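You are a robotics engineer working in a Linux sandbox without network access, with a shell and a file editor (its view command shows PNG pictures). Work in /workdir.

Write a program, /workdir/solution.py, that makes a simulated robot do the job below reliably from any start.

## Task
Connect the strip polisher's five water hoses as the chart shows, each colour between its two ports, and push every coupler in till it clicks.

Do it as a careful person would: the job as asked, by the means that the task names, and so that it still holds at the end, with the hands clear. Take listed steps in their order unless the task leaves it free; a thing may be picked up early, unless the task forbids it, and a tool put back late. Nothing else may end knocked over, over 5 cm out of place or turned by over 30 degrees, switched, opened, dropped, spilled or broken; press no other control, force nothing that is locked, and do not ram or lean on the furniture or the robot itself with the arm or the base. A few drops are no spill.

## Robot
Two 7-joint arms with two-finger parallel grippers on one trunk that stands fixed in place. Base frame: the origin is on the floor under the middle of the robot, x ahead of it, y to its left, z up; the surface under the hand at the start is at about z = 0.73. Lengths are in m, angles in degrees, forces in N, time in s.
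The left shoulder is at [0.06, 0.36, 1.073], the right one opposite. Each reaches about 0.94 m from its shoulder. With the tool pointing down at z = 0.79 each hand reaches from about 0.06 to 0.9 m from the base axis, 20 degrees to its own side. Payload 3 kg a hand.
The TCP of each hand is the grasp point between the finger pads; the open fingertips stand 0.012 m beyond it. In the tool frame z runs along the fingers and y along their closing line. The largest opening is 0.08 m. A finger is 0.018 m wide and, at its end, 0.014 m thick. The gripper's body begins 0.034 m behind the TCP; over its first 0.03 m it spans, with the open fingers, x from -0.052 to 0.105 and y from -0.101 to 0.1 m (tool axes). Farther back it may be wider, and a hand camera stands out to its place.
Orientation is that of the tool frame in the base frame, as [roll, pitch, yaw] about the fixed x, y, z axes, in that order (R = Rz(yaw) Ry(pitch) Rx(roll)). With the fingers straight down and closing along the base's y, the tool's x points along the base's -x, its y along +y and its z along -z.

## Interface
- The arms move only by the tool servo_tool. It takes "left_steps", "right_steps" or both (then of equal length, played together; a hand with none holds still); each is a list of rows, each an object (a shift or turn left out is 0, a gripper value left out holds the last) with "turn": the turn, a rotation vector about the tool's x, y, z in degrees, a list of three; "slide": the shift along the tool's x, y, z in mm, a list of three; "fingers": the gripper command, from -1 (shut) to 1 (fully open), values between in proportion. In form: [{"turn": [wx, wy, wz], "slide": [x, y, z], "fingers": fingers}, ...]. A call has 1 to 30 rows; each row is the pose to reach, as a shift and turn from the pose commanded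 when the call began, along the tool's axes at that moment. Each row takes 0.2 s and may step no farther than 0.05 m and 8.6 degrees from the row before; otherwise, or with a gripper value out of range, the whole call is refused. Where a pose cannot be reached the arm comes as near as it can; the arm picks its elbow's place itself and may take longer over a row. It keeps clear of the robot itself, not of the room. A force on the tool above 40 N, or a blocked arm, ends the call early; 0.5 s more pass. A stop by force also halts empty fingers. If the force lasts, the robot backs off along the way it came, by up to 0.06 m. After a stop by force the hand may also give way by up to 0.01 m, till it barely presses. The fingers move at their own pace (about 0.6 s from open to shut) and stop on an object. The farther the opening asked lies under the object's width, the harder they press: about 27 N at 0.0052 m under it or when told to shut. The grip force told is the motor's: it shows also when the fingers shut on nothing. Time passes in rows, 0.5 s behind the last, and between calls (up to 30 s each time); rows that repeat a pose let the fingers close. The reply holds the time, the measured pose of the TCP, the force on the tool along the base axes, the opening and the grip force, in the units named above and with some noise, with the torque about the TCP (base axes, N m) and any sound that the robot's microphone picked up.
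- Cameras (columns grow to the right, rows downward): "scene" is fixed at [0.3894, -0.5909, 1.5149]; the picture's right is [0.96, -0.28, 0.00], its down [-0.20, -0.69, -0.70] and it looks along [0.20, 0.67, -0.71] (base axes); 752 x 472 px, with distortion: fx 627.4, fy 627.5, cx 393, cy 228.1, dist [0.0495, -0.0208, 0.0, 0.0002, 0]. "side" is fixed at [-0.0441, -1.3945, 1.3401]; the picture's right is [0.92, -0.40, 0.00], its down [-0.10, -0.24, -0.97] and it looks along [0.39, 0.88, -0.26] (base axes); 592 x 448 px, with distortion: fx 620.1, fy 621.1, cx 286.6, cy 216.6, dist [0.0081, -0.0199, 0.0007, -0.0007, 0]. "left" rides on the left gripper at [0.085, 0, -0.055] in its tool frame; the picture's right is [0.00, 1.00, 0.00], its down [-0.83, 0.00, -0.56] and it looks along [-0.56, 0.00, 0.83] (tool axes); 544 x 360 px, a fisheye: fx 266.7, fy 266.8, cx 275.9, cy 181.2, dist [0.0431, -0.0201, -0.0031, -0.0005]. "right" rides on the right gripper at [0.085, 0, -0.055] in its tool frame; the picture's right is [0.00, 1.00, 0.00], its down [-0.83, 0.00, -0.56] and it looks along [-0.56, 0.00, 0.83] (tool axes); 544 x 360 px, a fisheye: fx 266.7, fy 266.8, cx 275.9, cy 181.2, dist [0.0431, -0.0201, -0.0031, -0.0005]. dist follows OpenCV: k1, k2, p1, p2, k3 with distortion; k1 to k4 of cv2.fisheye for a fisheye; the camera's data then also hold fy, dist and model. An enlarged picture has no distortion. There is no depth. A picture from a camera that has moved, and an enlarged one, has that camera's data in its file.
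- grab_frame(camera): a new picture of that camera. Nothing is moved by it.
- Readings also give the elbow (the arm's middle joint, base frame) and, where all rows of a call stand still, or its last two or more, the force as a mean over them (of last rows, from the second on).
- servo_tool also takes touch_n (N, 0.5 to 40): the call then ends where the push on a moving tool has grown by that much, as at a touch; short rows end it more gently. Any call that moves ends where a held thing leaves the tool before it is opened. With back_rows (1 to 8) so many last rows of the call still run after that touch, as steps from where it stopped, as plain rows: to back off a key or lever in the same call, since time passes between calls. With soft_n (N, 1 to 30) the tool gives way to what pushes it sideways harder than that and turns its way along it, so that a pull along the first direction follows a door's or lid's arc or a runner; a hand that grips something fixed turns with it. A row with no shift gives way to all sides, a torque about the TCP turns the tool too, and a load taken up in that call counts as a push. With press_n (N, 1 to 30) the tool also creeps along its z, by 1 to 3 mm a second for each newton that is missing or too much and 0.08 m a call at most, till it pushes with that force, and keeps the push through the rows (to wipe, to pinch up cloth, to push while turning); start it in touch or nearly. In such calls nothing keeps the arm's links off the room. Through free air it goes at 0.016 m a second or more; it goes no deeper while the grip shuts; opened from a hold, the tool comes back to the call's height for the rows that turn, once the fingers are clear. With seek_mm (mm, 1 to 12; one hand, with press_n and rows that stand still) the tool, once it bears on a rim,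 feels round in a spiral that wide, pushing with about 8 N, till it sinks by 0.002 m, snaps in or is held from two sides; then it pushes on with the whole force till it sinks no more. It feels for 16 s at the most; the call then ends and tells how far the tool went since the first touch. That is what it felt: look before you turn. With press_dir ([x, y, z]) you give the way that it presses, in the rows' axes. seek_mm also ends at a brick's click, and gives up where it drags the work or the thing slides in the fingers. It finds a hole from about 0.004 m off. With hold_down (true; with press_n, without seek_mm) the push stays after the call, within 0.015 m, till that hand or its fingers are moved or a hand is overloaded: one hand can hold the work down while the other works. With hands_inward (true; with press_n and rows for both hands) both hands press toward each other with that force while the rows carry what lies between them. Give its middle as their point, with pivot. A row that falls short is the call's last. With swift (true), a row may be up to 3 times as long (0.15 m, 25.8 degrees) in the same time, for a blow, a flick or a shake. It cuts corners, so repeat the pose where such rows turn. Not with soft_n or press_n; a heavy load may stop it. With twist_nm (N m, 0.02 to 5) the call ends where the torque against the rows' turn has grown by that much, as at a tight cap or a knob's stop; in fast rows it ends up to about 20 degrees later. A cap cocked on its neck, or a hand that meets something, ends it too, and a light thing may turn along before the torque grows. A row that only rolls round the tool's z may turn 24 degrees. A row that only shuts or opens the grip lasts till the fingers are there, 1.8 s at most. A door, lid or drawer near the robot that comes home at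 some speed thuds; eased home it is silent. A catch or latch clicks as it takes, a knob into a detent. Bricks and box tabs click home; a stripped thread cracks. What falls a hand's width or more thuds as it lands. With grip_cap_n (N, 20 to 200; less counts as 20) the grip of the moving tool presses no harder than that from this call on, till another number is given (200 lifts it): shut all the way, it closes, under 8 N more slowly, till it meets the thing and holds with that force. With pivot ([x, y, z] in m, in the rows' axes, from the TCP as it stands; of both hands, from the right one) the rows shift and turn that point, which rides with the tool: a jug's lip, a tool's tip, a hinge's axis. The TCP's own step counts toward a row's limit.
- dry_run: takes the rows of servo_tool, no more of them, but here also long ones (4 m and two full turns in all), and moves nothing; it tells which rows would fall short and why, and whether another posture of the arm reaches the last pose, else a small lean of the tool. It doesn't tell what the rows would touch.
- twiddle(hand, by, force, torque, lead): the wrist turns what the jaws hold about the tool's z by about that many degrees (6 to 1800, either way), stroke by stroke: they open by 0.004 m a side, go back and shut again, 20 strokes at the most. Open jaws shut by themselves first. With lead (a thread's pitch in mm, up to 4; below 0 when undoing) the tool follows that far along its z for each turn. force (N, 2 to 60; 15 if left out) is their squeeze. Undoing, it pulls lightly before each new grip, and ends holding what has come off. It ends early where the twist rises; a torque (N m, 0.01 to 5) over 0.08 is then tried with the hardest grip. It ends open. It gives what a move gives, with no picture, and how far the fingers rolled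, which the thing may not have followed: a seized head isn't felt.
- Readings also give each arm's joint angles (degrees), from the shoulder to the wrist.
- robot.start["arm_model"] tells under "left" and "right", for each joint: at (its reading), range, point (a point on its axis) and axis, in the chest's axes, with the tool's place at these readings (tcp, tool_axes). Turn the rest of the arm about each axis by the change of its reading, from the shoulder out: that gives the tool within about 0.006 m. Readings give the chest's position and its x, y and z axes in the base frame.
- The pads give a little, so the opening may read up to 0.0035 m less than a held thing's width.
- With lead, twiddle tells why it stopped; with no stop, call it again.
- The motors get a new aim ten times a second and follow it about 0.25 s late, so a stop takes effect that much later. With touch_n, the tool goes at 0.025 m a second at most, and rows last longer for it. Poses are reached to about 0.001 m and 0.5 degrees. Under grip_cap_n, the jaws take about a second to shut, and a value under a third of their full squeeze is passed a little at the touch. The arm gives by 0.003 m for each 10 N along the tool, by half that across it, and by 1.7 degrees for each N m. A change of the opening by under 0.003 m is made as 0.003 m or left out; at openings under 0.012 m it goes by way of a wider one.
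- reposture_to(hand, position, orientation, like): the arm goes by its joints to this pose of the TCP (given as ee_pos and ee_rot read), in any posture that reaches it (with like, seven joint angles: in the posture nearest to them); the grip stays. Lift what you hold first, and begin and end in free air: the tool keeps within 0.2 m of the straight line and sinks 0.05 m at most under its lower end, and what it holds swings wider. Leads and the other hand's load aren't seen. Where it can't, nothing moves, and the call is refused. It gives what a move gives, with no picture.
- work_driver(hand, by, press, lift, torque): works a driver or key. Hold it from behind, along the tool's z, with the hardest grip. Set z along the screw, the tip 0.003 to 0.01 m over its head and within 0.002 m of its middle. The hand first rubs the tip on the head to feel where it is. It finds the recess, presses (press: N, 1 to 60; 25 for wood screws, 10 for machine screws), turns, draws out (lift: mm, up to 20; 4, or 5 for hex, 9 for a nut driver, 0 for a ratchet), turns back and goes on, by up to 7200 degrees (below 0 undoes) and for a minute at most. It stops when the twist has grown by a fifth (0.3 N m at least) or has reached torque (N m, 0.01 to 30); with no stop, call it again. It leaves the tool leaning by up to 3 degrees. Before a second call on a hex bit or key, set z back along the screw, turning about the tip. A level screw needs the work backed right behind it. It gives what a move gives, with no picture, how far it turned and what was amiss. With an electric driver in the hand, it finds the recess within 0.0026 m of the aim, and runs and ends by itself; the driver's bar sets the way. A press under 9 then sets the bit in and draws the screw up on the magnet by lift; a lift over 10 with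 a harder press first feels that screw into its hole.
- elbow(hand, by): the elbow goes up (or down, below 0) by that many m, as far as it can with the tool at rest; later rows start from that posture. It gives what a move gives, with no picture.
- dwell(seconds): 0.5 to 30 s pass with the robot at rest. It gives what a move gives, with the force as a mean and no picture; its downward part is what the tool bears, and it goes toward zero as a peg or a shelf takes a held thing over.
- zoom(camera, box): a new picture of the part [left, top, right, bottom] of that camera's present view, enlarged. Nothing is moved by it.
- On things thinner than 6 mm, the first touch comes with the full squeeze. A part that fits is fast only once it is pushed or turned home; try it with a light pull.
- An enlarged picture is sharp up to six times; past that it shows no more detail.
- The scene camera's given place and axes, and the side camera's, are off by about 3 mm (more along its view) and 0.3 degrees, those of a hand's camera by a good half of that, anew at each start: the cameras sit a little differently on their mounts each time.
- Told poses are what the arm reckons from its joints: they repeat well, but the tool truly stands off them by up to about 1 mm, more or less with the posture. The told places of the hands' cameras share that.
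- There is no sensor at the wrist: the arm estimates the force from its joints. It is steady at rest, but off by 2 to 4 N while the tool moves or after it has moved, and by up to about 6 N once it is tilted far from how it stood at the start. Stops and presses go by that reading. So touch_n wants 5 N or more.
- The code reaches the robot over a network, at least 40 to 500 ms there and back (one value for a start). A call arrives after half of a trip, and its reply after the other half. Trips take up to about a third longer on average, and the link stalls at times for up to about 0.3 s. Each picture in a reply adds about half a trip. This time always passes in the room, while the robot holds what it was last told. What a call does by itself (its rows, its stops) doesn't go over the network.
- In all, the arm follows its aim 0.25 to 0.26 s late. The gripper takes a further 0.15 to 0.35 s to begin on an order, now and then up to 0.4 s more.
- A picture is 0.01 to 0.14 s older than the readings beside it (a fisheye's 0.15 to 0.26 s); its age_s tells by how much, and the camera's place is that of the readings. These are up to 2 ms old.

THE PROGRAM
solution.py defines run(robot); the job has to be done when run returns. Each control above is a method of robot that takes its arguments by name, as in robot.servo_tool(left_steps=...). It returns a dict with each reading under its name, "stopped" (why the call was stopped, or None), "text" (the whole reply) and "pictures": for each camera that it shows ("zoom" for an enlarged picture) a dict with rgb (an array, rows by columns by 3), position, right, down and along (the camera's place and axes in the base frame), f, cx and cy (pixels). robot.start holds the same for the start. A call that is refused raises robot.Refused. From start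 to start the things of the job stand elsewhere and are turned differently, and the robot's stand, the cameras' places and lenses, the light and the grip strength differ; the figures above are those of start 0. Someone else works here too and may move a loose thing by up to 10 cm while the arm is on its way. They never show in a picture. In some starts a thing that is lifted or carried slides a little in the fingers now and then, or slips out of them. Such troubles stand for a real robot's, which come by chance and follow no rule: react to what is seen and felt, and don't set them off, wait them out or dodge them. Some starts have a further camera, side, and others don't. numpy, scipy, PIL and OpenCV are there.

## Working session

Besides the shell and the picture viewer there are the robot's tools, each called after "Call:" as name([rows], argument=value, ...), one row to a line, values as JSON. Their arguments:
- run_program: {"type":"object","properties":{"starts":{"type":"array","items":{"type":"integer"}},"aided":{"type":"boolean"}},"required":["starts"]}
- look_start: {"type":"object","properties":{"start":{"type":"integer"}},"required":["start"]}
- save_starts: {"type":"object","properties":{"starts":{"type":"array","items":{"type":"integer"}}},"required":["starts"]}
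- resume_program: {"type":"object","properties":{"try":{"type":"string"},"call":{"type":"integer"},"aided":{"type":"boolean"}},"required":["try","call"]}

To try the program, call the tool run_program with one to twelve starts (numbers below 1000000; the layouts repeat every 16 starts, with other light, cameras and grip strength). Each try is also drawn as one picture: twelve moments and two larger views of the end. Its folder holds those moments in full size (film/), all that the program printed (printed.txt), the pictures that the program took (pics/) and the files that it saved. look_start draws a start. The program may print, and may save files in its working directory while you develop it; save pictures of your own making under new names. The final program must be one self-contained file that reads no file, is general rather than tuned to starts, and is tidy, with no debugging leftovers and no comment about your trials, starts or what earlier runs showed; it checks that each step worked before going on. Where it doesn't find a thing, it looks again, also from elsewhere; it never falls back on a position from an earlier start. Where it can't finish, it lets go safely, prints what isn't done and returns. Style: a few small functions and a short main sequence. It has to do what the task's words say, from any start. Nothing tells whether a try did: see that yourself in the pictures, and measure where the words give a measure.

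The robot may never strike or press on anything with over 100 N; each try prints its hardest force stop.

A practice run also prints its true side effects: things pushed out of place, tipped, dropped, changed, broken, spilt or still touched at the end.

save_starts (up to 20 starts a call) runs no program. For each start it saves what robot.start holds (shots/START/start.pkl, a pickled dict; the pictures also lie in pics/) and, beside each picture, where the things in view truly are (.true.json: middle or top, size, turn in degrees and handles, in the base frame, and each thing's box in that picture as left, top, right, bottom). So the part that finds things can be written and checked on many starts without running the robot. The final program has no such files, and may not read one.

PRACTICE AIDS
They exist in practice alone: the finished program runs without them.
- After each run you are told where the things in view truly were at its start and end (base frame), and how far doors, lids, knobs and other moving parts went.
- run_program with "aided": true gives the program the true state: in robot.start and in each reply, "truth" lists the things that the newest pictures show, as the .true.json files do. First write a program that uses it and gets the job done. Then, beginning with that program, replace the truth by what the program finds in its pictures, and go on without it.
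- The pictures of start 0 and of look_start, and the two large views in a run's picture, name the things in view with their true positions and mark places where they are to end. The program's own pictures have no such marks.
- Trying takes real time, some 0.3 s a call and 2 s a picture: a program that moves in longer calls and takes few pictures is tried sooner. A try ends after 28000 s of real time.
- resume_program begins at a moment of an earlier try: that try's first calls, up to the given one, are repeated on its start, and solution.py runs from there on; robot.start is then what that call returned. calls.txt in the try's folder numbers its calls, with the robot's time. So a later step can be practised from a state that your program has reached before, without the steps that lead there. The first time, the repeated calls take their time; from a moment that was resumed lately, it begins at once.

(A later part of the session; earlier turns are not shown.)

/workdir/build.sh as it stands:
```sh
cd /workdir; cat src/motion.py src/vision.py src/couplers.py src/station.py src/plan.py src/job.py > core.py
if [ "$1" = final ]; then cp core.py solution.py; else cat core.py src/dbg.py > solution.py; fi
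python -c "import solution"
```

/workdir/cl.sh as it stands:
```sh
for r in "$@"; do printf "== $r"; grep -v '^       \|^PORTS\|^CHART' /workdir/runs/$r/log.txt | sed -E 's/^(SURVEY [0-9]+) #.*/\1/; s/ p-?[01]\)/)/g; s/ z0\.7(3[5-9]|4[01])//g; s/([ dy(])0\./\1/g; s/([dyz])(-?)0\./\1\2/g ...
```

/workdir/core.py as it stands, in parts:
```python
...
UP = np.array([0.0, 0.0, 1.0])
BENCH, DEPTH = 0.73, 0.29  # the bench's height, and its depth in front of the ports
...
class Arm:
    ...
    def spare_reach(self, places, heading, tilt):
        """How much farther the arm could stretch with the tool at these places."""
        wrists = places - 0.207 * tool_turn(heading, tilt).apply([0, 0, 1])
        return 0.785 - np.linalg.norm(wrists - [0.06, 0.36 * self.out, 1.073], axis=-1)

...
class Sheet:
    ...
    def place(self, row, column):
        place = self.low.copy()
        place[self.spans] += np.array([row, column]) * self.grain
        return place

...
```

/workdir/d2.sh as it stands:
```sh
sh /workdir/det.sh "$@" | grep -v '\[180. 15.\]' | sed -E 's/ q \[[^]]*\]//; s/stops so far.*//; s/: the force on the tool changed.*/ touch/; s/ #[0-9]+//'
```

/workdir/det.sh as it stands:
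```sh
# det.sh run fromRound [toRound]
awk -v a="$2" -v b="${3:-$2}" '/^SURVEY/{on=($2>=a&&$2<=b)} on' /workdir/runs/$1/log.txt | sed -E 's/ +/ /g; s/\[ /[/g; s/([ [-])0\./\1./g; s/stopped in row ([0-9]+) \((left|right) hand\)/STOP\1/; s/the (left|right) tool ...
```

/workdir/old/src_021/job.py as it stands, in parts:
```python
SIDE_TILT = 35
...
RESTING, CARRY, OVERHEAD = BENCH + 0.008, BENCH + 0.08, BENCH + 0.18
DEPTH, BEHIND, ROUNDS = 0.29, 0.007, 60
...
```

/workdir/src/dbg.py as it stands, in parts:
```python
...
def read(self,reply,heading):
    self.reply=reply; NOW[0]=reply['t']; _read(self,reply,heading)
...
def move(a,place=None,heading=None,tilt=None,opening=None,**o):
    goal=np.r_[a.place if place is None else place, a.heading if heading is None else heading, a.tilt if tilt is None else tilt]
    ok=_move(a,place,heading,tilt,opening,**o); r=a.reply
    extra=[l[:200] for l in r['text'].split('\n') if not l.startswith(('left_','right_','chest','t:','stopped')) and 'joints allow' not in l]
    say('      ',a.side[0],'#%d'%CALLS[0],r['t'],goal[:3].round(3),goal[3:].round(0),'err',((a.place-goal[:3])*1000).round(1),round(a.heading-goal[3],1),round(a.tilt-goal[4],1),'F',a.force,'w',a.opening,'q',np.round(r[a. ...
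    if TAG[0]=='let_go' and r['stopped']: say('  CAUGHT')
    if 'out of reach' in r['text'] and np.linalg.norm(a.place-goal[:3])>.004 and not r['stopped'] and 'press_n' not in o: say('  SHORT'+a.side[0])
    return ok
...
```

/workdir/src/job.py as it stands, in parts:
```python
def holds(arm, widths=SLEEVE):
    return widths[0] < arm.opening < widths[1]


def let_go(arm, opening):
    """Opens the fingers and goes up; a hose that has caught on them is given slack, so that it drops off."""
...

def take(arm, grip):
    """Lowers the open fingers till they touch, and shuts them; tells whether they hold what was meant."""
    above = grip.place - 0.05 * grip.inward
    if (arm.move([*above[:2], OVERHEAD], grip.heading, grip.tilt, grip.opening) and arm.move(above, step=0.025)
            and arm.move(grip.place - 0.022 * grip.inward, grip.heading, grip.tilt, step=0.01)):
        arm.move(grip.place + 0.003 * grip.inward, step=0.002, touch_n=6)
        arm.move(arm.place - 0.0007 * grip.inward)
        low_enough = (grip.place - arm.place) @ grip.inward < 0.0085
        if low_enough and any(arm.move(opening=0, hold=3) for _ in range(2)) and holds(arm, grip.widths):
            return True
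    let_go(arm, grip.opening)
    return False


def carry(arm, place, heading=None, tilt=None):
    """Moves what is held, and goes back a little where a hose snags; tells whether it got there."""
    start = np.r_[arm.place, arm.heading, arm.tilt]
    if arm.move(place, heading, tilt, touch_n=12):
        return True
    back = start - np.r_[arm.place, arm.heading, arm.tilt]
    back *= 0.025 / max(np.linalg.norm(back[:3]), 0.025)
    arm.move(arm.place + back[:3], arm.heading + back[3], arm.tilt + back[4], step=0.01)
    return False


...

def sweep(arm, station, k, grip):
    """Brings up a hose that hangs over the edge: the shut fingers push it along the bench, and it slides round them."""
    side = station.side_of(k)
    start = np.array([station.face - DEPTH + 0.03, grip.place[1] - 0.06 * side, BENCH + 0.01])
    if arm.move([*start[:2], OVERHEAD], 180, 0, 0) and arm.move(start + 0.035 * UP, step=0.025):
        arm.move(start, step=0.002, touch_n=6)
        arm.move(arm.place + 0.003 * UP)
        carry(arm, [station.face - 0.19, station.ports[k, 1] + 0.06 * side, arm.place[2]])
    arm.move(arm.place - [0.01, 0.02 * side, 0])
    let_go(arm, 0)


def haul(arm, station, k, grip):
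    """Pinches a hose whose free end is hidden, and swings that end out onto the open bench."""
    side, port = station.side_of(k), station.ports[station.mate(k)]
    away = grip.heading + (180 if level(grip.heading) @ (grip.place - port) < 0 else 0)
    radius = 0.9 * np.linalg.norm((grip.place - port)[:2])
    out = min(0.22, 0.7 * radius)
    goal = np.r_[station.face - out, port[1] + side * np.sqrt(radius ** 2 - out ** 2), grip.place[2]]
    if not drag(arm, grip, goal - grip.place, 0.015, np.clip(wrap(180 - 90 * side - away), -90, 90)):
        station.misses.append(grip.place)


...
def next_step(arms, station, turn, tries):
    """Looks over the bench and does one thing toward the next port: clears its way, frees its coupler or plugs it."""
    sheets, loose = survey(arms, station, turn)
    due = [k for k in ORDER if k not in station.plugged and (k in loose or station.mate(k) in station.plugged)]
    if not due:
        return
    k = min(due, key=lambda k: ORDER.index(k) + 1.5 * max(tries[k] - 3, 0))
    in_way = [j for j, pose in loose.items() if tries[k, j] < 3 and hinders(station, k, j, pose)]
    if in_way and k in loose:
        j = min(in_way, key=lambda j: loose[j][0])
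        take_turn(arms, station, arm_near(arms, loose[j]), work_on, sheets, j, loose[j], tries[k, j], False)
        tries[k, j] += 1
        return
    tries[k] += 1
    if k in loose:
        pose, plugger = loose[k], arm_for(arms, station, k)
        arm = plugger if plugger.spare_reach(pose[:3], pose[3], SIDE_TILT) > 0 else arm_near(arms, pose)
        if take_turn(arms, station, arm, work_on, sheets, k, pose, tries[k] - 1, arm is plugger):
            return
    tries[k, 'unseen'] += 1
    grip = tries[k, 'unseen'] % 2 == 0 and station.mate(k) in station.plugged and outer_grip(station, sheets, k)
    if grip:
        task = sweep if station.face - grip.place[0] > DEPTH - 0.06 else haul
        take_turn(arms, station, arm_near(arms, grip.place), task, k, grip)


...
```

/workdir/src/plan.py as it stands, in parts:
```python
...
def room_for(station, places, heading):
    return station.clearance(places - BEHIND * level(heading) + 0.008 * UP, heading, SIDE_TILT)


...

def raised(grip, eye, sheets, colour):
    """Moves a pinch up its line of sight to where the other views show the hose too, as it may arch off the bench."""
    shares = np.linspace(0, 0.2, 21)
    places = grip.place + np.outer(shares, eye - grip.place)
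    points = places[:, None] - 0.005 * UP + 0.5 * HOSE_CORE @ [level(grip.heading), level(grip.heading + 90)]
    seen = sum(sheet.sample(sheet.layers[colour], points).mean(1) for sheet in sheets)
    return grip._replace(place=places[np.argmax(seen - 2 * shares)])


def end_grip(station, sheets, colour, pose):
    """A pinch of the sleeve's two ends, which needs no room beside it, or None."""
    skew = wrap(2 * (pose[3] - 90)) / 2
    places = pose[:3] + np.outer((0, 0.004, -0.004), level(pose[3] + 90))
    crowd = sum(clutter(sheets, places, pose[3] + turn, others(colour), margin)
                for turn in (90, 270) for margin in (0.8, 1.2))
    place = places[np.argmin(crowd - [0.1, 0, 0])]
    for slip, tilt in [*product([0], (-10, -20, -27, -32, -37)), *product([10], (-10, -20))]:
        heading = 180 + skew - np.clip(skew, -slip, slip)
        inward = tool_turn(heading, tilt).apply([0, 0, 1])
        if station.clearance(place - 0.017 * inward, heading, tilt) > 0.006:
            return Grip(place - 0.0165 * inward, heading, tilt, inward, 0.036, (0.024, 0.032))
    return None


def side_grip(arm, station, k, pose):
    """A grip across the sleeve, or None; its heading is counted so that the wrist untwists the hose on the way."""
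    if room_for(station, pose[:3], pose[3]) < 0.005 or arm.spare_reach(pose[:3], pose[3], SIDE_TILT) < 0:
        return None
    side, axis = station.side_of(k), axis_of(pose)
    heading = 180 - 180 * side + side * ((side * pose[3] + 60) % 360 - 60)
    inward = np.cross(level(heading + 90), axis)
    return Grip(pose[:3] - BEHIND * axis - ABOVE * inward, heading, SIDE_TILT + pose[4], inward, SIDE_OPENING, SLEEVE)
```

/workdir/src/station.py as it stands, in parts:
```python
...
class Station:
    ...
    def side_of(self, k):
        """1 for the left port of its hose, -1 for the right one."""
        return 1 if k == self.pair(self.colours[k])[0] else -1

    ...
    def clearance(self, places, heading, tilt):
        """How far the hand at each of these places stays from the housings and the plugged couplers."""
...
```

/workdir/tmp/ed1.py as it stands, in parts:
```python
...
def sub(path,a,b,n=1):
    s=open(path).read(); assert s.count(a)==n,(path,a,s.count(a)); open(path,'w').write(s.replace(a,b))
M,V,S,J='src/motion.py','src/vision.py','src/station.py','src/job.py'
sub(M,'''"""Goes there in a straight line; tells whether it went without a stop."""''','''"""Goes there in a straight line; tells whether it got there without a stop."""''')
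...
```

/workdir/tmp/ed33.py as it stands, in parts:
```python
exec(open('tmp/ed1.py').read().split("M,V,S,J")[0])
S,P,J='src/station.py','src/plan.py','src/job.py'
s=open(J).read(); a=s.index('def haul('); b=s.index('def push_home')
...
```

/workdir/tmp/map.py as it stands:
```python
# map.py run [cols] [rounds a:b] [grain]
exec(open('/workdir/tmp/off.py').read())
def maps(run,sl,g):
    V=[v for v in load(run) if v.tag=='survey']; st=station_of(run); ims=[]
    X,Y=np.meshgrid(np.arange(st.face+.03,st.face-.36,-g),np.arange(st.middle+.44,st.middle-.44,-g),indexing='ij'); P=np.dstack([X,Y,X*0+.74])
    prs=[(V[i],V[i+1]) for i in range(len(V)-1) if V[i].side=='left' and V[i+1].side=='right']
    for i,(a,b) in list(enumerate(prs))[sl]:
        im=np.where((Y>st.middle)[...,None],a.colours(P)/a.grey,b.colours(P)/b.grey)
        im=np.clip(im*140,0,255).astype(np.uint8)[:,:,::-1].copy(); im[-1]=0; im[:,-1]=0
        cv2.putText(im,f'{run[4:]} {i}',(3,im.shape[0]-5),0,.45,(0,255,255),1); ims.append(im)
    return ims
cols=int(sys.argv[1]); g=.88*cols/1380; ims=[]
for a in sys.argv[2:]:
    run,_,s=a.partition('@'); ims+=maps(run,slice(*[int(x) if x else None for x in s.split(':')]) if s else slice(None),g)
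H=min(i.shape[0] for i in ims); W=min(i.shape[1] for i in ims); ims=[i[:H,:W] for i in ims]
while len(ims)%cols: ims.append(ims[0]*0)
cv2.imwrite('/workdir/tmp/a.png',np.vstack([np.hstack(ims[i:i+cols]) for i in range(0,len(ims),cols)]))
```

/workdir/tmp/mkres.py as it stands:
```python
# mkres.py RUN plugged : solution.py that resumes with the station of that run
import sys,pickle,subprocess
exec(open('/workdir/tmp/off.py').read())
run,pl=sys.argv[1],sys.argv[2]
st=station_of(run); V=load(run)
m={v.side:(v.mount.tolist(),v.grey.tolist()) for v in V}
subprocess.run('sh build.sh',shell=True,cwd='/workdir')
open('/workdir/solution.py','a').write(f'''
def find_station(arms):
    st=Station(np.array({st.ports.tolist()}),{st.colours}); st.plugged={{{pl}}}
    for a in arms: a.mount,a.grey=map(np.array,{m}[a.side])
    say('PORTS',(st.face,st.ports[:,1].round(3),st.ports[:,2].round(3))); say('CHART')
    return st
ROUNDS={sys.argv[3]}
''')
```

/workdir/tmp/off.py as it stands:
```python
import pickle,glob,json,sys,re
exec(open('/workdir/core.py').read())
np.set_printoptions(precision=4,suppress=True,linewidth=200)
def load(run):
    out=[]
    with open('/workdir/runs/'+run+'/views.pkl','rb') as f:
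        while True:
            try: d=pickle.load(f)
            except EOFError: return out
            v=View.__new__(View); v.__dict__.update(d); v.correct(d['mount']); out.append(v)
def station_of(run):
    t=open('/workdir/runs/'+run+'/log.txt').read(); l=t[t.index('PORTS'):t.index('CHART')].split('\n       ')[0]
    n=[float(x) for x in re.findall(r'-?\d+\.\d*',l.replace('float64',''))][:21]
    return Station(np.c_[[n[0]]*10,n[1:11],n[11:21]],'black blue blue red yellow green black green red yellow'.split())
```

Call:
resume_program(try="025_start73", call=441)

```text
start 73: the program ran to its end; ended at 1125 s after 96 calls; force stops 1, the hardest at 40 N; side effects: none; picture: runs/028_start73/film.png
truly, at the start (base frame, m): blue hose middle [0.68, 0.161, 0.738]; blue coupler middle [0.714, 0.314, 0.738], turned 169.0 degrees; blue coupler middle [0.647, 0.006, 0.738], turned -15.0 degrees; yellow hose middle [0.667, 0.121, 0.734]; yellow coupler middle [0.692, 0.391, 0.738], turned -14.0 degrees; yellow coupler middle [0.644, -0.15, 0.738], turned -12.0 degrees; red hose middle [0.591, 0.069, 0.734]; red coupler middle [0.583, 0.322, 0.738], turned -1.0 degrees; red coupler middle [0.597, -0.183, 0.738], turned 0.0 degrees; black hose middle [0.505, 0.111, 0.734]; black coupler middle [0.478, 0.392, 0.738], turned 0.0 degrees; black coupler middle [0.532, -0.171, 0.738], turned 1.0 degrees; green hose middle [0.481, 0.074, 0.734]; green coupler middle [0.469, 0.256, 0.738], turned -1.0 degrees; green coupler middle [0.495, -0.108, 0.738], turned -2.0 degrees
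truly, at the end (base frame, m): blue hose middle [0.632, 0.343, 0.775]; blue coupler middle [0.716, 0.386, 0.782], turned 88.0 degrees; blue coupler middle [0.716, 0.296, 0.782], turned 90.0 degrees; yellow hose middle [0.616, 0.02, 0.757]; yellow coupler middle [0.716, 0.208, 0.782], turned -23.0 degrees; yellow coupler middle [0.716, -0.165, 0.782], turned -128.0 degrees; red hose middle [0.616, 0.085, 0.755]; red coupler middle [0.716, 0.251, 0.782], turned -65.0 degrees; red coupler middle [0.716, -0.08, 0.782], turned -148.0 degrees; black hose middle [0.603, 0.259, 0.761]; black coupler middle [0.716, 0.453, 0.781], turned -27.0 degrees; black coupler middle [0.714, 0.069, 0.772], turned -94.0 degrees; green hose middle [0.625, 0.083, 0.765]; green coupler middle [0.716, 0.164, 0.781], turned -88.0 degrees; green coupler middle [0.716, 0.005, 0.782], turned -109.0 degrees; slotted rail middle [0.483, 0.72, 0.742], turned -89.0 degrees
END 1124.5 10
```

```bash
cd /workdir && sh d2.sh 028_start73 0 2 150 | head -30; sh cl.sh 028_start73
```

```text
SURVEY 0 t942.7 plugged [1, 2, 3, 4, 5, 6, 7, 8, 9] 
SURVEY 1 t947.2 plugged [1, 2, 3, 4, 5, 6, 7, 8, 9] 
 SWEEP black (d0.269 y0.110 z0.742)
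 l 953.6 [.468 .05 .91 ] [180. .] err [.2 -.6 -1.8] -.1 -.1 F [-1.4 .4 1.2] w .0 
 l 955.4 [.468 .05 .775] [180. -.] err [.5 .3 .2] -.0 -.1 F [-2.5 .9 .5] w .0 
 l 959.8 [.468 .05 .74 ] [180. -.] err [-.1 .4 2.6] .0 .0 F [-2.3 .5 .6] w .0 touch_n STOP18: the force on the tool chan
 l 960.6 [.467 .051 .746] [180. -.] err [. -.2 .1] .0 .3 F [-2.3 .5 .6] w .0 
 l 978.1 [.538 .515 .746] [180. .] err [-9.9 -63.3 -.3] -.4 -.3 F [.1 -7.6 1. ] w .0 touch_n STOP11: the force on the to
 l 979.4 [.524 .427 .745] [180. -.] err [-.4 2.7 .1] .5 -.0 F [-1.4 -2.5 1.8] w .0 
 LOST (d0.204 y0.430 z0.746)
 l 980.2 [.514 .41 .746] [180. -.] err [-.4 . .1] .0 -.1 F [-1.7 .7 .9] w .0 
 l 981.4 [.513 .41 .746] [180. -.] err [.1 -.1 -.1] -.0 .2 F [-.8 1. 1.6] w .0 
 l 984.2 [.513 .41 .8 ] [180. -.] err [.2 -.5 .1] .0 -.1 F [-1.1 . 1.7] w .0 touch_n 
 l 989.2 [.513 .409 .91 ] [180. -.] err [.6 -.2 -.1] .1 -.1 F [-.9 -.8 .9] w .0704 touch_n 
 l 990.2 [.558 .409 .93 ] [180. -.] err [-.2 .1 .4] .0 .2 F [-1.9 -.6 -1.2] w .0704 
SURVEY 2 t997.1 plugged [1, 2, 3, 4, 5, 6, 7, 8, 9] 
== 028_start73
0
1 SWEEP blk d269 y110 z742 LOST d204 y430 z746
2
3 SWEEP blk d269 y463 z742 FORCE#33
4 blk d173 y540 h92 S11 OK1 SEAT out [] END 1124.5 [0, 1, 2, 3, 4, 5, 6, 7, 8, 9]
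```

```bash
cd /workdir && sh d2.sh 028_start73 3 3 190 | head -14; python tmp/map.py 2 028_start73@1:5
```

```text
SURVEY 3 t1001.0 plugged [1, 2, 3, 4, 5, 6, 7, 8, 9] 
 SWEEP black (d0.269 y0.463 z0.742)
 l 1006.8 [.468 .403 .91 ] [180. .] err [.1 -. .1] -.3 -.1 F [-2. . -.5] w .0 
 l 1008.6 [.468 .403 .775] [180. -.] err [-.4 1.1 . ] -.1 .1 F [-2.3 .2 .8] w .0 
 FORCE#33
 l 1013.0 [.468 .403 .74 ] [180. -.] err [.5 -. 2.5] .0 -.1 F [-1.8 -.7 .8] w .0 touch_n STOP18: the force on the tool passed its limit at 40 N (the reading stops
 l 1013.8 [.468 .403 .746] [180. -.] err [. -.1 -.2] .0 .0 F [-1.7 -1.1 .2] w .0 
 l 1019.7 [.538 .515 .745] [180. -.] err [.4 . -.4] -.0 .2 F [-3.2 -.8 -.2] w .0 touch_n 
 l 1020.5 [.528 .495 .745] [180. .] err [-.7 .5 -.6] .1 -.1 F [-.8 -2. .9] w .0 
 l 1021.8 [.527 .496 .744] [180. -.] err [. -.2 .1] -.1 .1 F [-.8 -1.5 1. ] w .0 
 l 1024.6 [.527 .495 .799] [180. .] err [.3 -.4 .4] .0 -.3 F [-1.8 -.1 -.2] w .0 touch_n 
 l 1029.6 [.528 .495 .91 ] [180. -.] err [-.3 .1 .1] -.0 .1 F [-1.7 -1. .1] w .0704 touch_n 
 l 1030.4 [.558 .495 .93 ] [180. -.] err [.2 -.1 .2] .0 .1 F [-1.2 -.6 -.4] w .0704 
```

View /workdir/tmp/a.png

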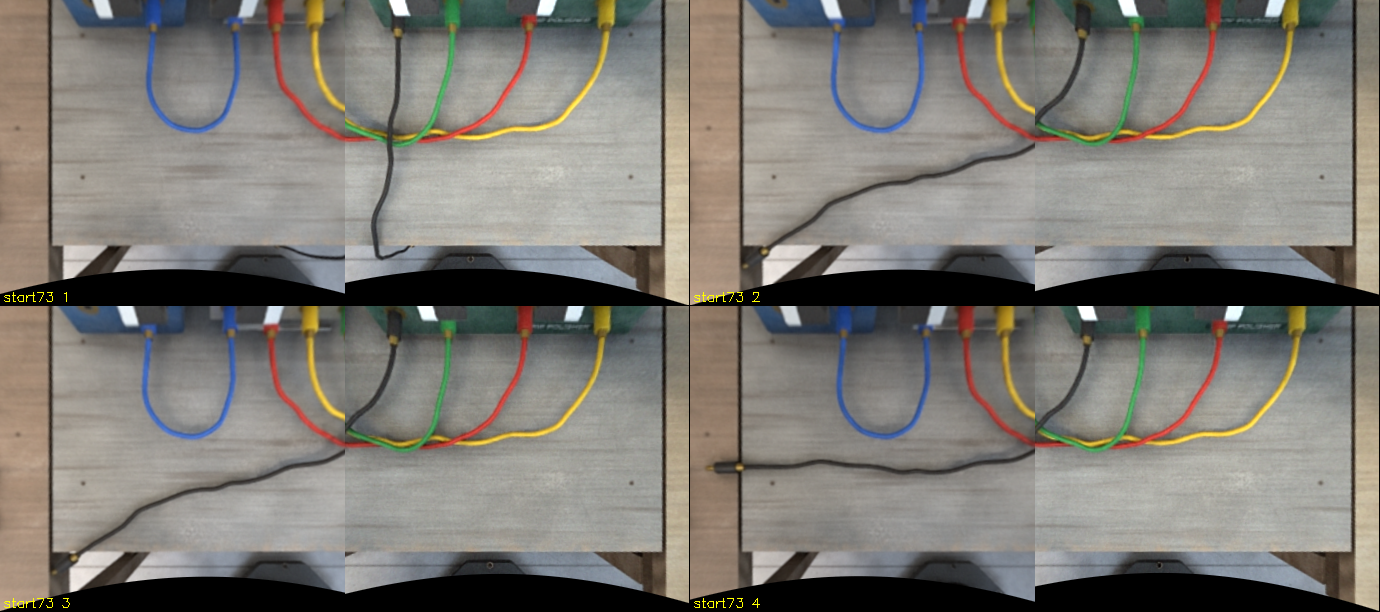

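```bash
cd /workdir && cat > tmp/ed34.py <<'E'
exec(open('tmp/ed1.py').read().split("M,V,S,J")[0])
S,P,J='src/station.py','src/plan.py','src/job.py'
s=open(J).read(); a=s.index('def sweep('); b=s.index('def haul(')
s=s[:a]+'''def sweep(arm, station, k, grip):
    """Brings up a hose that hangs over the edge: the shut fingers push it along the bench, and it slides round them."""
    side, low = station.side_of(k), BENCH + 0.015
    start = np.array([station.face - DEPTH + 0.025, grip.place[1] - 0.055 * side, low])
    if arm.move([*start[:2], OVERHEAD], 180, 0, 0) and arm.move(start + 0.03 * UP, step=0.025):
        arm.move(start, step=0.002, touch_n=6)
        arm.move([station.face - 0.19, station.ports[k, 1] + 0.06 * side, low], touch_n=8)
    arm.move(arm.place - [0.01, 0.025 * side, 0])
    let_go(arm, 0)


'''+s[b:]
open(J,'w').write(s)
s=open(P).read(); a=s.index('def raised('); b=s.index('def end_grip(')
open(P,'w').write(s[:a]+s[b:])
E
python tmp/ed34.py; for r in 025_start73 024_start48 024_start51 025_start63; do grep -B1 -m1 'HAUL' runs/$r/log.txt | head -1 | cut -c1-200; done;  python tmp/mkres.py 025_start73 1,2,3,4,7,8,9 14
```

```text
SURVEY 13 #341 t727.7 plugged [1, 2, 3, 4, 7, 8, 9] 0bla(d0.249 y0.390 z0.738 h95 p0) 6bla(d0.197 y-0.171 z0.738 h275 p0)
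SURVEY 12 #314 t676.5 plugged [1, 2, 3, 4, 7, 8, 9] 0bla(d0.139 y0.442 z0.738 h84 p0) 6bla(d0.198 y-0.113 z0.738 h270 p0)
SURVEY 13 #340 t738.9 plugged [1, 2, 3, 4, 7, 8, 9] 0bla(d0.228 y0.554 z0.738 h91 p0) 6bla(d0.203 y-0.006 z0.738 h273 p0)
SURVEY 13 #337 t722.6 plugged [1, 8, 9] 3red(d0.207 y0.367 z0.738 h100 p0) 4yel(d0.167 y0.313 z0.738 h92 p0) 5gre(d0.200 y0.230 z0.738 h85 p0) 7gre(d0.227 y-0.128 z0.738 h269 p0) 0bla(d0.117 y0.518 z0
```

Call:
resume_program(try="025_start73", call=341)

```text
start 73: the program ran to its end; ended at 1170 s after 221 calls; force stops 0; side effects: none; picture: runs/029_start73/film.png
truly, at the start (base frame, m): blue hose middle [0.68, 0.161, 0.738]; blue coupler middle [0.714, 0.314, 0.738], turned 169.0 degrees; blue coupler middle [0.647, 0.006, 0.738], turned -15.0 degrees; yellow hose middle [0.667, 0.121, 0.734]; yellow coupler middle [0.692, 0.391, 0.738], turned -14.0 degrees; yellow coupler middle [0.644, -0.15, 0.738], turned -12.0 degrees; red hose middle [0.591, 0.069, 0.734]; red coupler middle [0.583, 0.322, 0.738], turned -1.0 degrees; red coupler middle [0.597, -0.183, 0.738], turned 0.0 degrees; black hose middle [0.505, 0.111, 0.734]; black coupler middle [0.478, 0.392, 0.738], turned 0.0 degrees; black coupler middle [0.532, -0.171, 0.738], turned 1.0 degrees; green hose middle [0.481, 0.074, 0.734]; green coupler middle [0.469, 0.256, 0.738], turned -1.0 degrees; green coupler middle [0.495, -0.108, 0.738], turned -2.0 degrees
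truly, at the end (base frame, m): blue hose middle [0.632, 0.343, 0.775]; blue coupler middle [0.716, 0.386, 0.782], turned 88.0 degrees; blue coupler middle [0.716, 0.296, 0.782], turned 90.0 degrees; yellow hose middle [0.615, 0.022, 0.754]; yellow coupler middle [0.716, 0.208, 0.782], turned -32.0 degrees; yellow coupler middle [0.716, -0.165, 0.782], turned -123.0 degrees; red hose middle [0.615, 0.084, 0.759]; red coupler middle [0.716, 0.251, 0.782], turned -85.0 degrees; red coupler middle [0.716, -0.08, 0.782], turned -149.0 degrees; black hose middle [0.607, 0.259, 0.759]; black coupler middle [0.716, 0.454, 0.782], turned -102.0 degrees; black coupler middle [0.716, 0.068, 0.772], turned -99.0 degrees; green hose middle [0.624, 0.081, 0.764]; green coupler middle [0.716, 0.164, 0.782], turned 93.0 degrees; green coupler middle [0.715, 0.005, 0.782], turned -172.0 degrees; slotted rail middle [0.483, 0.72, 0.742], turned -89.0 degrees
END 1169.6 10
```

```bash
cd /workdir && sh cl.sh 029_start73; python tmp/mkres.py 024_start48 1,2,3,4,7,8,9 10
```

```text
== 029_start73
0
1 SWEEP grn d269 y036 z742
2 grn d304 y193 z727 h139 p-14 S no grn d303 y193 z726 h139 p-14 E no Dfail -55,28
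3 grn d303 y192 z726 h138 p-14 S no grn d304 y192 z727 h138 p-14 Hd269 y165 h140 D -69,25
4 ASIDE blk d249 y391 h104 E D -49,64
5 blk d197 y-103 h268 S9 OK1
6 grn d205 y237 h119 S6 OK1
7 blk d207 y460 h77 S11 OK2 SEAT out [] END 1169.6 [0, 1, 2, 3, 4, 5, 6, 7, 8, 9]
```

Call:
resume_program(try="024_start48", call=314)

```text
start 48: the program ran to its end; ended at 1074 s after 198 calls; force stops 0; side effects: none; picture: runs/030_start48/film.png
truly, at the start (base frame, m): blue hose middle [0.618, 0.231, 0.734]; blue coupler middle [0.613, 0.388, 0.738], turned -5.0 degrees; blue coupler middle [0.623, 0.074, 0.738], turned -4.0 degrees; yellow hose middle [0.587, 0.096, 0.735]; yellow coupler middle [0.574, 0.368, 0.738], turned 7.0 degrees; yellow coupler middle [0.577, -0.176, 0.738], turned 19.0 degrees; red hose middle [0.587, 0.036, 0.734]; red coupler middle [0.554, 0.286, 0.738], turned 0.0 degrees; red coupler middle [0.627, -0.213, 0.738], turned 6.0 degrees; black hose middle [0.509, 0.159, 0.734]; black coupler middle [0.539, 0.44, 0.738], turned -7.0 degrees; black coupler middle [0.479, -0.123, 0.738], turned -8.0 degrees; green hose middle [0.428, 0.065, 0.734]; green coupler middle [0.42, 0.247, 0.738], turned -2.0 degrees; green coupler middle [0.438, -0.117, 0.738], turned -3.0 degrees
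truly, at the end (base frame, m): blue hose middle [0.582, 0.342, 0.774]; blue coupler middle [0.666, 0.386, 0.782], turned -23.0 degrees; blue coupler middle [0.666, 0.296, 0.782], turned -79.0 degrees; yellow hose middle [0.563, 0.022, 0.758]; yellow coupler middle [0.666, 0.208, 0.782], turned -76.0 degrees; yellow coupler middle [0.666, -0.165, 0.782], turned -129.0 degrees; red hose middle [0.568, 0.086, 0.756]; red coupler middle [0.666, 0.252, 0.782], turned -69.0 degrees; red coupler middle [0.666, -0.08, 0.782], turned -179.0 degrees; black hose middle [0.556, 0.258, 0.76]; black coupler middle [0.666, 0.454, 0.782], turned -155.0 degrees; black coupler middle [0.666, 0.068, 0.772], turned 82.0 degrees; green hose middle [0.574, 0.082, 0.764]; green coupler middle [0.666, 0.164, 0.782], turned -92.0 degrees; green coupler middle [0.666, 0.005, 0.782], turned -116.0 degrees; slotted rail middle [0.433, 0.72, 0.742], turned -89.0 degrees
END 1074.0 10
```

```bash
cd /workdir && sh cl.sh 030_start48; python tmp/map.py 3 029_start73@1:7 030_start48@1:4
```

```text
== 030_start48
0
1 SWEEP grn d269 y035 z742
2 grn d302 y191 z726 h136 p-14 S no grn d302 y191 z725 h136 p-14 E no Dfail -54,32
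3 grn d306 y191 z724 h139 p-18 S no grn d307 y191 z725 h139 p-18 Hd265 y159 h150 D -65,25
4 blk d198 y-113 h269 S8 OK1
5 grn d202 y242 h115 S6 OK2
6 blk d156 y453 h64 S10 OK2 SEAT out [] END 1074.0 [0, 1, 2, 3, 4, 5, 6, 7, 8, 9]
```

View /workdir/tmp/a.png

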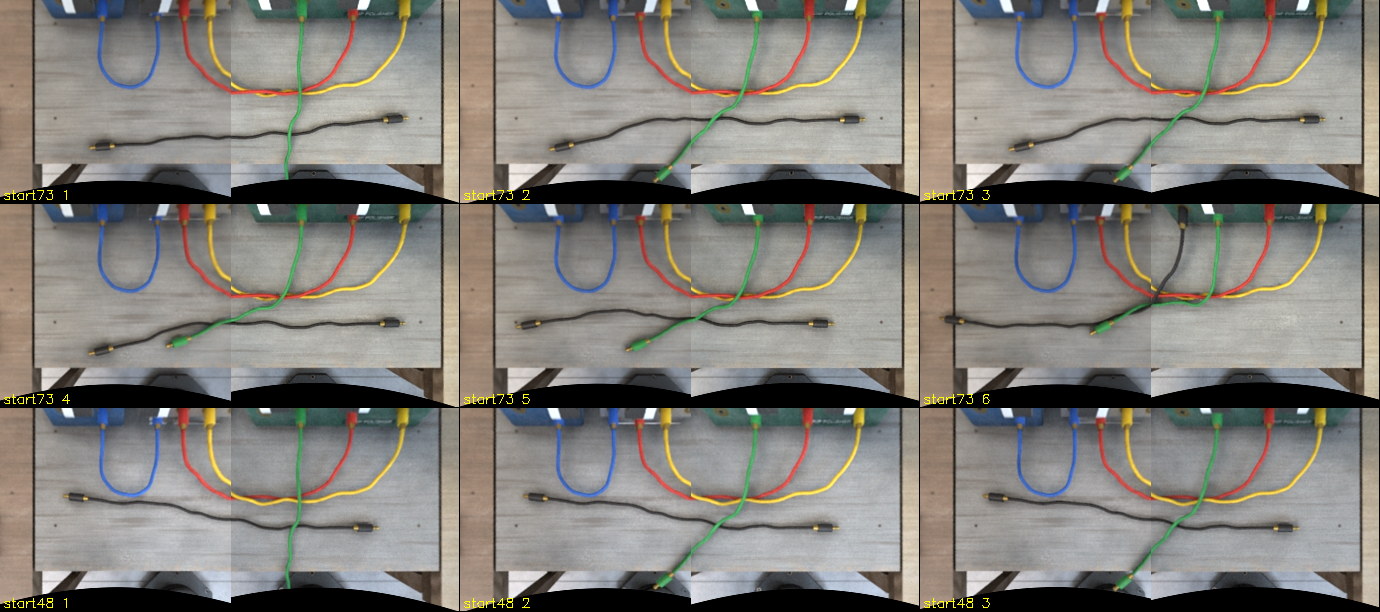

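```bash
cd /workdir && for r in 024_start63 025_start63 025_start65 025_start66; do grep -B8 '^  S no' runs/$r/log.txt | grep -E 'touch_n stopped' | head -3 | sed -E 's/ +/ /g; s/ q \[[^]]*\]//; s/touch_n.*//' | sed "s/^/$r/"; done; grep -B4 '^  S16' runs/025_start79/log.txt | sed -E 's/ +/ /g; s/ q \[[^]]*\]//; s/touch_n.*//'; sh cl.sh 025_start63 | sed -n '12,30p'; python tmp/map.py 3 025_start63@10:22
```

```text
024_start63 l #283 589.8 [0.614 0.22 0.744] [268. 35.] err [ 0.7 -0.2 12.9] 0.1 -0.1 F [-1.3 0.1 2.2] w 0.0235 
024_start63 l #367 756.3 [0.613 0.228 0.744] [267. 35.] err [ 1.2 0.1 13.3] -0.1 -0.0 F [-1.1 0.3 2.2] w 0.0244 
025_start63 l #282 611.8 [0.614 0.223 0.743] [265. 35.] err [ 0.8 0. 12.7] -0.0 -0.2 F [-0.7 0. 3.4] w 0.0235 
025_start63 l #446 971.0 [0.607 0.233 0.743] [256. 35.] err [-0.2 0. 18. ] -0.0 0.0 F [-2.9 0.8 2.6] w 0.0244 
025_start65 l #287 607.8 [0.535 0.191 0.745] [261. 35.] err [ 0.8 -0.3 11.8] 0.0 -0.0 F [ 1.5 -1.6 3.8] w 0.0238 
025_start66 r #470 1018.5 [ 0.495 -0.15 0.743] [253. 35.] err [ 0.5 0.7 17.9] 0.0 -0.0 F [-0.9 1.2 1.2] w 0.0235 
 l #282 692.8 [0.615 0.217 0.771] [265. 32.] err [-0.2 0.3 -0.5] 0.0 0.1 F [ 2. -2.8 -0.4] w 0.024 
 l #283 695.6 [0.615 0.218 0.746] [265. 32.] err [ 0. -0.4 10.6] 0.1 0.0 F [ 1.9 -3.5 1.4] w 0.024 
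 l #284 696.7 [0.615 0.218 0.757] [265. 32.] err [-0.2 0.1 -0.5] -0.0 -0.1 F [ 2.1 -3.6 0.3] w 0.024 
 l #285 698.3 [0.615 0.218 0.757] [265. 32.] err [ 0. -0.1 0.2] -0.1 -0.2 F [ 3.7 -4.8 0.3] w 0.0145 
 S16
10 blue d165 y216 h264 COV59 S no blue d165 y216 h264 COV57 E D -33,-16
11 blue d165 y218 h265 COV57 E D 79,84
12
13 HAUL blue Hd269 y379 h200 D -111,-104
14 yel d176 y312 h87 S14 OK1
15 blue d175 y224 h266 COV50 E D -55,52
16 red d207 y368 h96 S9 OK1
17 blue d173 y226 h257 S no blue d173 y226 h256 E D 51,52
18 grn d224 y-121 h254 S8 OK1
19 grn d136 y326 h82 r-4 COV52 E D 48,-24
20 grn d201 y301 h99 S8 OK1
21 blue d243 y281 h243 S6 OK1
22 blk d194 y-021 h250 S7 OK1
23 blk d148 y580 h101 S6 OK1 SEAT out [] END 1394.7 [0, 1, 2, 3, 4, 5, 6, 7, 8, 9]
```

View /workdir/tmp/a.png

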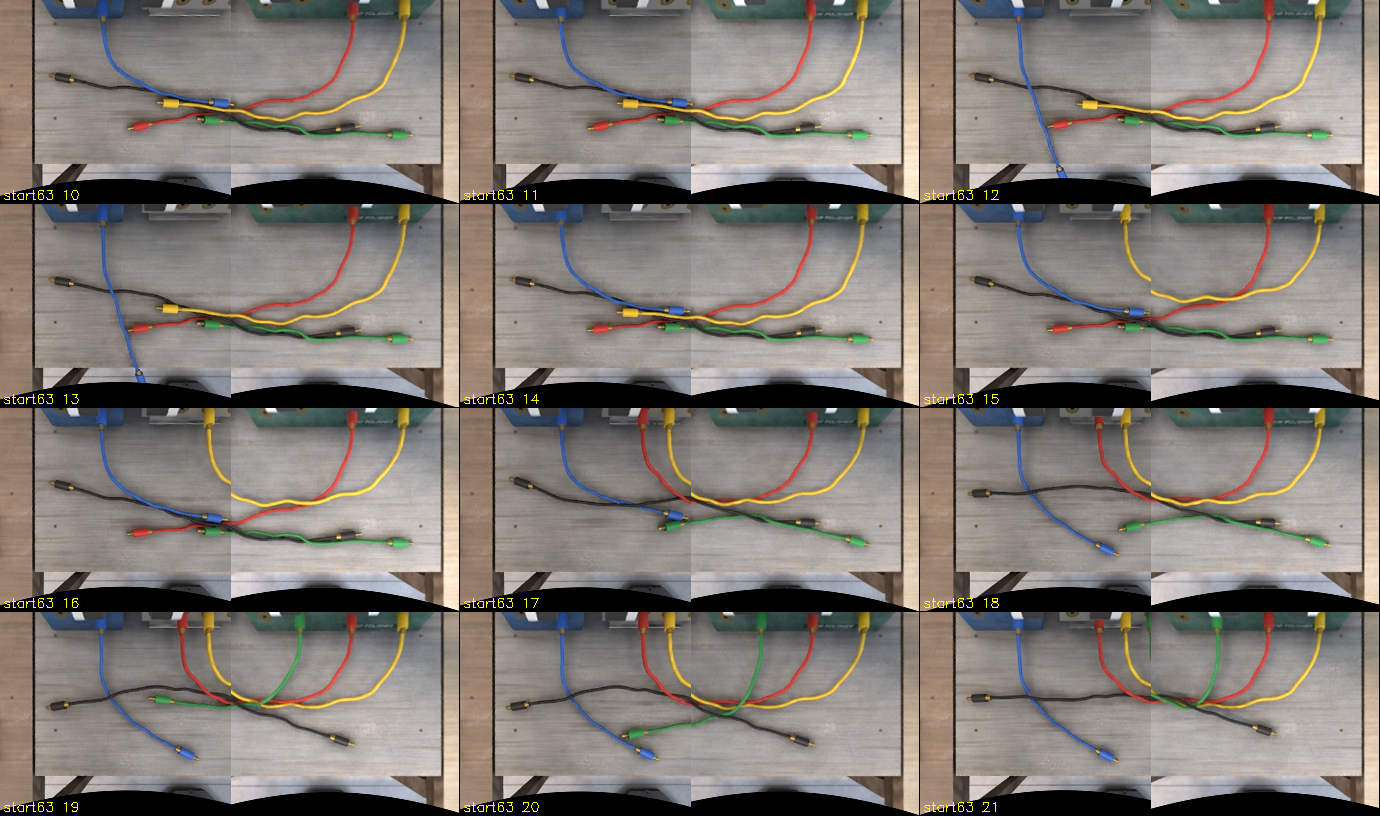

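```bash
cd /workdir && cat > tmp/ed35.py <<'E'
exec(open('tmp/ed1.py').read().split("M,V,S,J")[0])
S,P,J='src/station.py','src/plan.py','src/job.py'
s=open(J).read(); a=s.index('def take('); b=s.index('def carry(')
s=s[:a]+'''def lower(arm, grip):
    """Lowers the open fingers till they touch, and spreads them to roll a pile of hoses away; tells if they got down."""
    arm.move(grip.place + 0.003 * grip.inward, step=0.002, touch_n=6)
    if (grip.place - arm.place) @ grip.inward > 0.0075:
        arm.move(opening=grip.opening + 0.02, hold=8, press_n=8, press_dir=arm.turn.inv().apply(grip.inward).tolist())
        arm.move(arm.place + np.clip(arm.force * 0.0003, 0, 0.002) * UP)
    arm.move(arm.place - 0.0007 * grip.inward)
    return (grip.place - arm.place) @ grip.inward < 0.0085


def take(arm, grip):
    """Comes down on the grip's place and shuts the fingers; tells whether they hold what was meant."""
    above = grip.place - 0.05 * grip.inward
    if (arm.move([*above[:2], OVERHEAD], grip.heading, grip.tilt, grip.opening) and arm.move(above, step=0.025)
            and arm.move(grip.place - 0.022 * grip.inward, grip.heading, grip.tilt, step=0.01) and lower(arm, grip)
            and any(arm.move(opening=0, hold=3) for _ in range(2)) and holds(arm, grip.widths)):
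        return True
    let_go(arm, max(grip.opening, arm.opening))
    return False


'''+s[b:]
open(J,'w').write(s)
sub(P,'''    if room_for(station, pose[:3], pose[3]) < 0.005 or arm.spare_reach(pose[:3], pose[3], SIDE_TILT) < 0:
''','''    if min(room_for(station, pose[:3], pose[3]) - 0.005, arm.spare_reach(pose[:3], pose[3], SIDE_TILT), pose[2] - BENCH) < 0:
''')
sub(P,"        if station.clearance(place - 0.017 * inward, heading, tilt) > 0.006:","        if station.clearance(place - 0.017 * inward, heading, tilt) > 0.006 and pose[2] > BENCH:")
sub(J,"max(tries[k] - 3, 0)","max(tries[k] - 5, 0)")
E
python tmp/ed35.py; grep -h 'SURVEY 10 ' runs/025_start63/log.txt runs/025_start65/log.txt | cut -c1-50;  grep -h 'SURVEY 17 ' runs/025_start66/log.txt | cut -c1-60; python tmp/mkres.py 025_start63 1,8,9 2
```

```text
SURVEY 10 #273 t589.1 plugged [1, 8, 9] 3red(d0.21
SURVEY 10 #278 t586.0 plugged [1, 8, 9] 3red(d0.20
SURVEY 17 #461 t1001.1 plugged [1, 2, 3, 4, 8, 9] 7gre(d0.23
```

Call:
resume_program(try="025_start63", call=273)

```text
start 63: the program ran to its end; ended at 719 s after 64 calls; force stops 0; side effects: none; picture: runs/031_start63/film.png
truly, at the start (base frame, m): blue hose middle [0.746, 0.271, 0.734]; blue coupler middle [0.747, 0.428, 0.738], turned -4.0 degrees; blue coupler middle [0.755, 0.114, 0.738], turned 1.0 degrees; yellow hose middle [0.714, 0.164, 0.735]; yellow coupler middle [0.663, 0.431, 0.739], turned -73.0 degrees; yellow coupler middle [0.74, -0.107, 0.738], turned 4.0 degrees; red hose middle [0.674, 0.25, 0.734]; red coupler middle [0.617, 0.496, 0.738], turned 10.0 degrees; red coupler middle [0.698, 0.0, 0.738], turned -1.0 degrees; black hose middle [0.64, 0.258, 0.737]; black coupler middle [0.719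, 0.528, 0.738], turned 160.0 degrees; black coupler middle [0.613, -0.017, 0.738], turned 10.0 degrees; green hose middle [0.604, 0.067, 0.736]; green coupler middle [0.608, 0.25, 0.738], turned 159.0 degrees; green coupler middle [0.599, -0.115, 0.738], turned 6.0 degrees
truly, at the end (base frame, m): blue hose middle [0.613, 0.412, 0.758]; blue coupler middle [0.765, 0.436, 0.782], turned 68.0 degrees; blue coupler middle [0.466, 0.367, 0.724], turned -160.0 degrees; yellow hose middle [0.618, 0.055, 0.746]; yellow coupler middle [0.603, 0.314, 0.74], turned -32.0 degrees; yellow coupler middle [0.766, -0.114, 0.782], turned -149.0 degrees; red hose middle [0.621, 0.131, 0.746]; red coupler middle [0.569, 0.371, 0.738], turned 4.0 degrees; red coupler middle [0.766, -0.03, 0.782], turned -134.0 degrees; black hose middle [0.597, 0.244, 0.736]; black coupler middle [0.662, 0.517, 0.738], turned -15.0 degrees; black coupler middle [0.566, -0.031, 0.738], turned 7.0 degrees; green hose middle [0.559, 0.053, 0.736]; green coupler middle [0.569, 0.236, 0.738], turned 148.0 degrees; green coupler middle [0.551, -0.129, 0.738], turned 7.0 degrees; slotted rail middle [0.533, 0.77, 0.742], turned -89.0 degrees
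Not done: the black hose is not plugged into port 1, counted from the left.
Not done: the blue hose is not plugged into port 3, counted from the left.
Not done: the red hose is not plugged into port 4, counted from the left.
Not done: the yellow hose is not plugged into port 5, counted from the left.
Not done: the green hose is not plugged into port 6, counted from the left.
Not done: the black hose is not plugged into port 7, counted from the left.
Not done: the green hose is not plugged into port 8, counted from the left.
END 718.9 3
```

```bash
cd /workdir && sh d2.sh 031_start63 0 0 170 | head -22; sh cl.sh 031_start63
```

```text
SURVEY 0 t592.5 plugged [1, 8, 9] 3red(d0.210 y0.367 z0.738 h102 p0) 4yel(d0.167 y0.311 z0.738 h86 p0) 5gre(d0.199 y0.231 z0.738 h84 p0) 7gre(d0.227 y-.128 z0.738 h268
 l 602.8 [.567 .218 .91 ] [180. 10.] err [.2 .2 -.7] .1 .0 F [-.2 .8 1.7] w .0235 
 l 604.8 [.657 .209 .91 ] [180. 10.] err [-.3 .6 -.5] .1 .1 F [.3 .3 .7] w .0235 
 I l blue (d0.165 y0.216 z0.739 h264 p-0) r57 COV59 
 l 608.8 [.614 .223 .91 ] [264. 35.] err [-.1 -.4 .1] .0 -.1 F [-2.4 -.2 -.6] w .0235 
 l 610.4 [.614 .223 .797] [264. 35.] err [.4 . -.3] -.2 .0 F [-2. -.3 1.5] w .0235 
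 l 611.8 [.614 .223 .769] [264. 35.] err [-.3 -.3 .1] -.2 -.1 F [-1.4 .4 2.2] w .0235 
 l 614.4 [.614 .223 .744] [264. 35.] err [.8 .4 12.2] -.1 .0 F [-.6 -.5 3.6] w .0235 touch_n STOP10 touch
 l 616.8 [.614 .223 .756] [264. 35.] err [.3 -.1 -.9] .5 .1 F [1.3 . 9.4] w .0435 press_n 
 l 617.7 [.615 .223 .757] [265. 35.] err [-.4 . -1.5] -.0 .0 F [2. -.1 5.1] w .0432 
 l 618.5 [.614 .223 .756] [265. 35.] err [-.7 .1 -.3] .0 .0 F [.1 .6 4.4] w .0435 
 l 619.7 [.614 .223 .756] [265. 35.] err [. -.1 .1] -.1 -.0 F [.3 .7 4. ] w .0435 
 l 622.4 [.615 .237 .807] [264. 35.] err [-.3 -.5 -.4] .1 .2 F [-2.1 -.2 1.7] w .0435 touch_n 
 l 627.2 [.614 .237 .91 ] [265. 35.] err [.4 -.4 . ] .0 .0 F [-1.5 -1. 1.6] w .0696 touch_n 
 S no
 l 630.8 [.568 .22 .91 ] [180. 10.] err [. .2 -.3] -.2 -.2 F [-.8 1.1 .3] w .0238 
 l 632.8 [.658 .211 .91 ] [180. 10.] err [-.1 .6 -.5] -.1 -.1 F [.1 . .5] w .0238 
 I l blue (d0.173 y0.221 z0.739 h264 p-0) r65 COV60 
 l 635.4 [.597 .222 .91 ] [174. -10.] err [.3 -.7 .4] -.1 -.1 F [-.8 -.1 .4] w .0357 
 l 637.0 [.597 .222 .805] [174. -10.] err [-.7 -.1 .5] .1 .2 F [-.8 .4 1.3] w .0357 
 l 638.2 [.602 .221 .777] [174. -10.] err [-.1 .3 -.3] -.0 .1 F [-.8 . 1.4] w .0357 
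 l 641.7 [.607 .221 .752] [174. -10.] err [-. .1 3.4] .0 .0 F [1.1 .6 1.9] w .0357 touch_n STOP13 touch
== 031_start63
0 blue d165 y216 h264 COV59 S no blue d173 y221 h264 COV60 E D -41,-20
1 blue d174 y221 h262 COV56 E D 74,84 END 718.9 [1, 8, 9]
```

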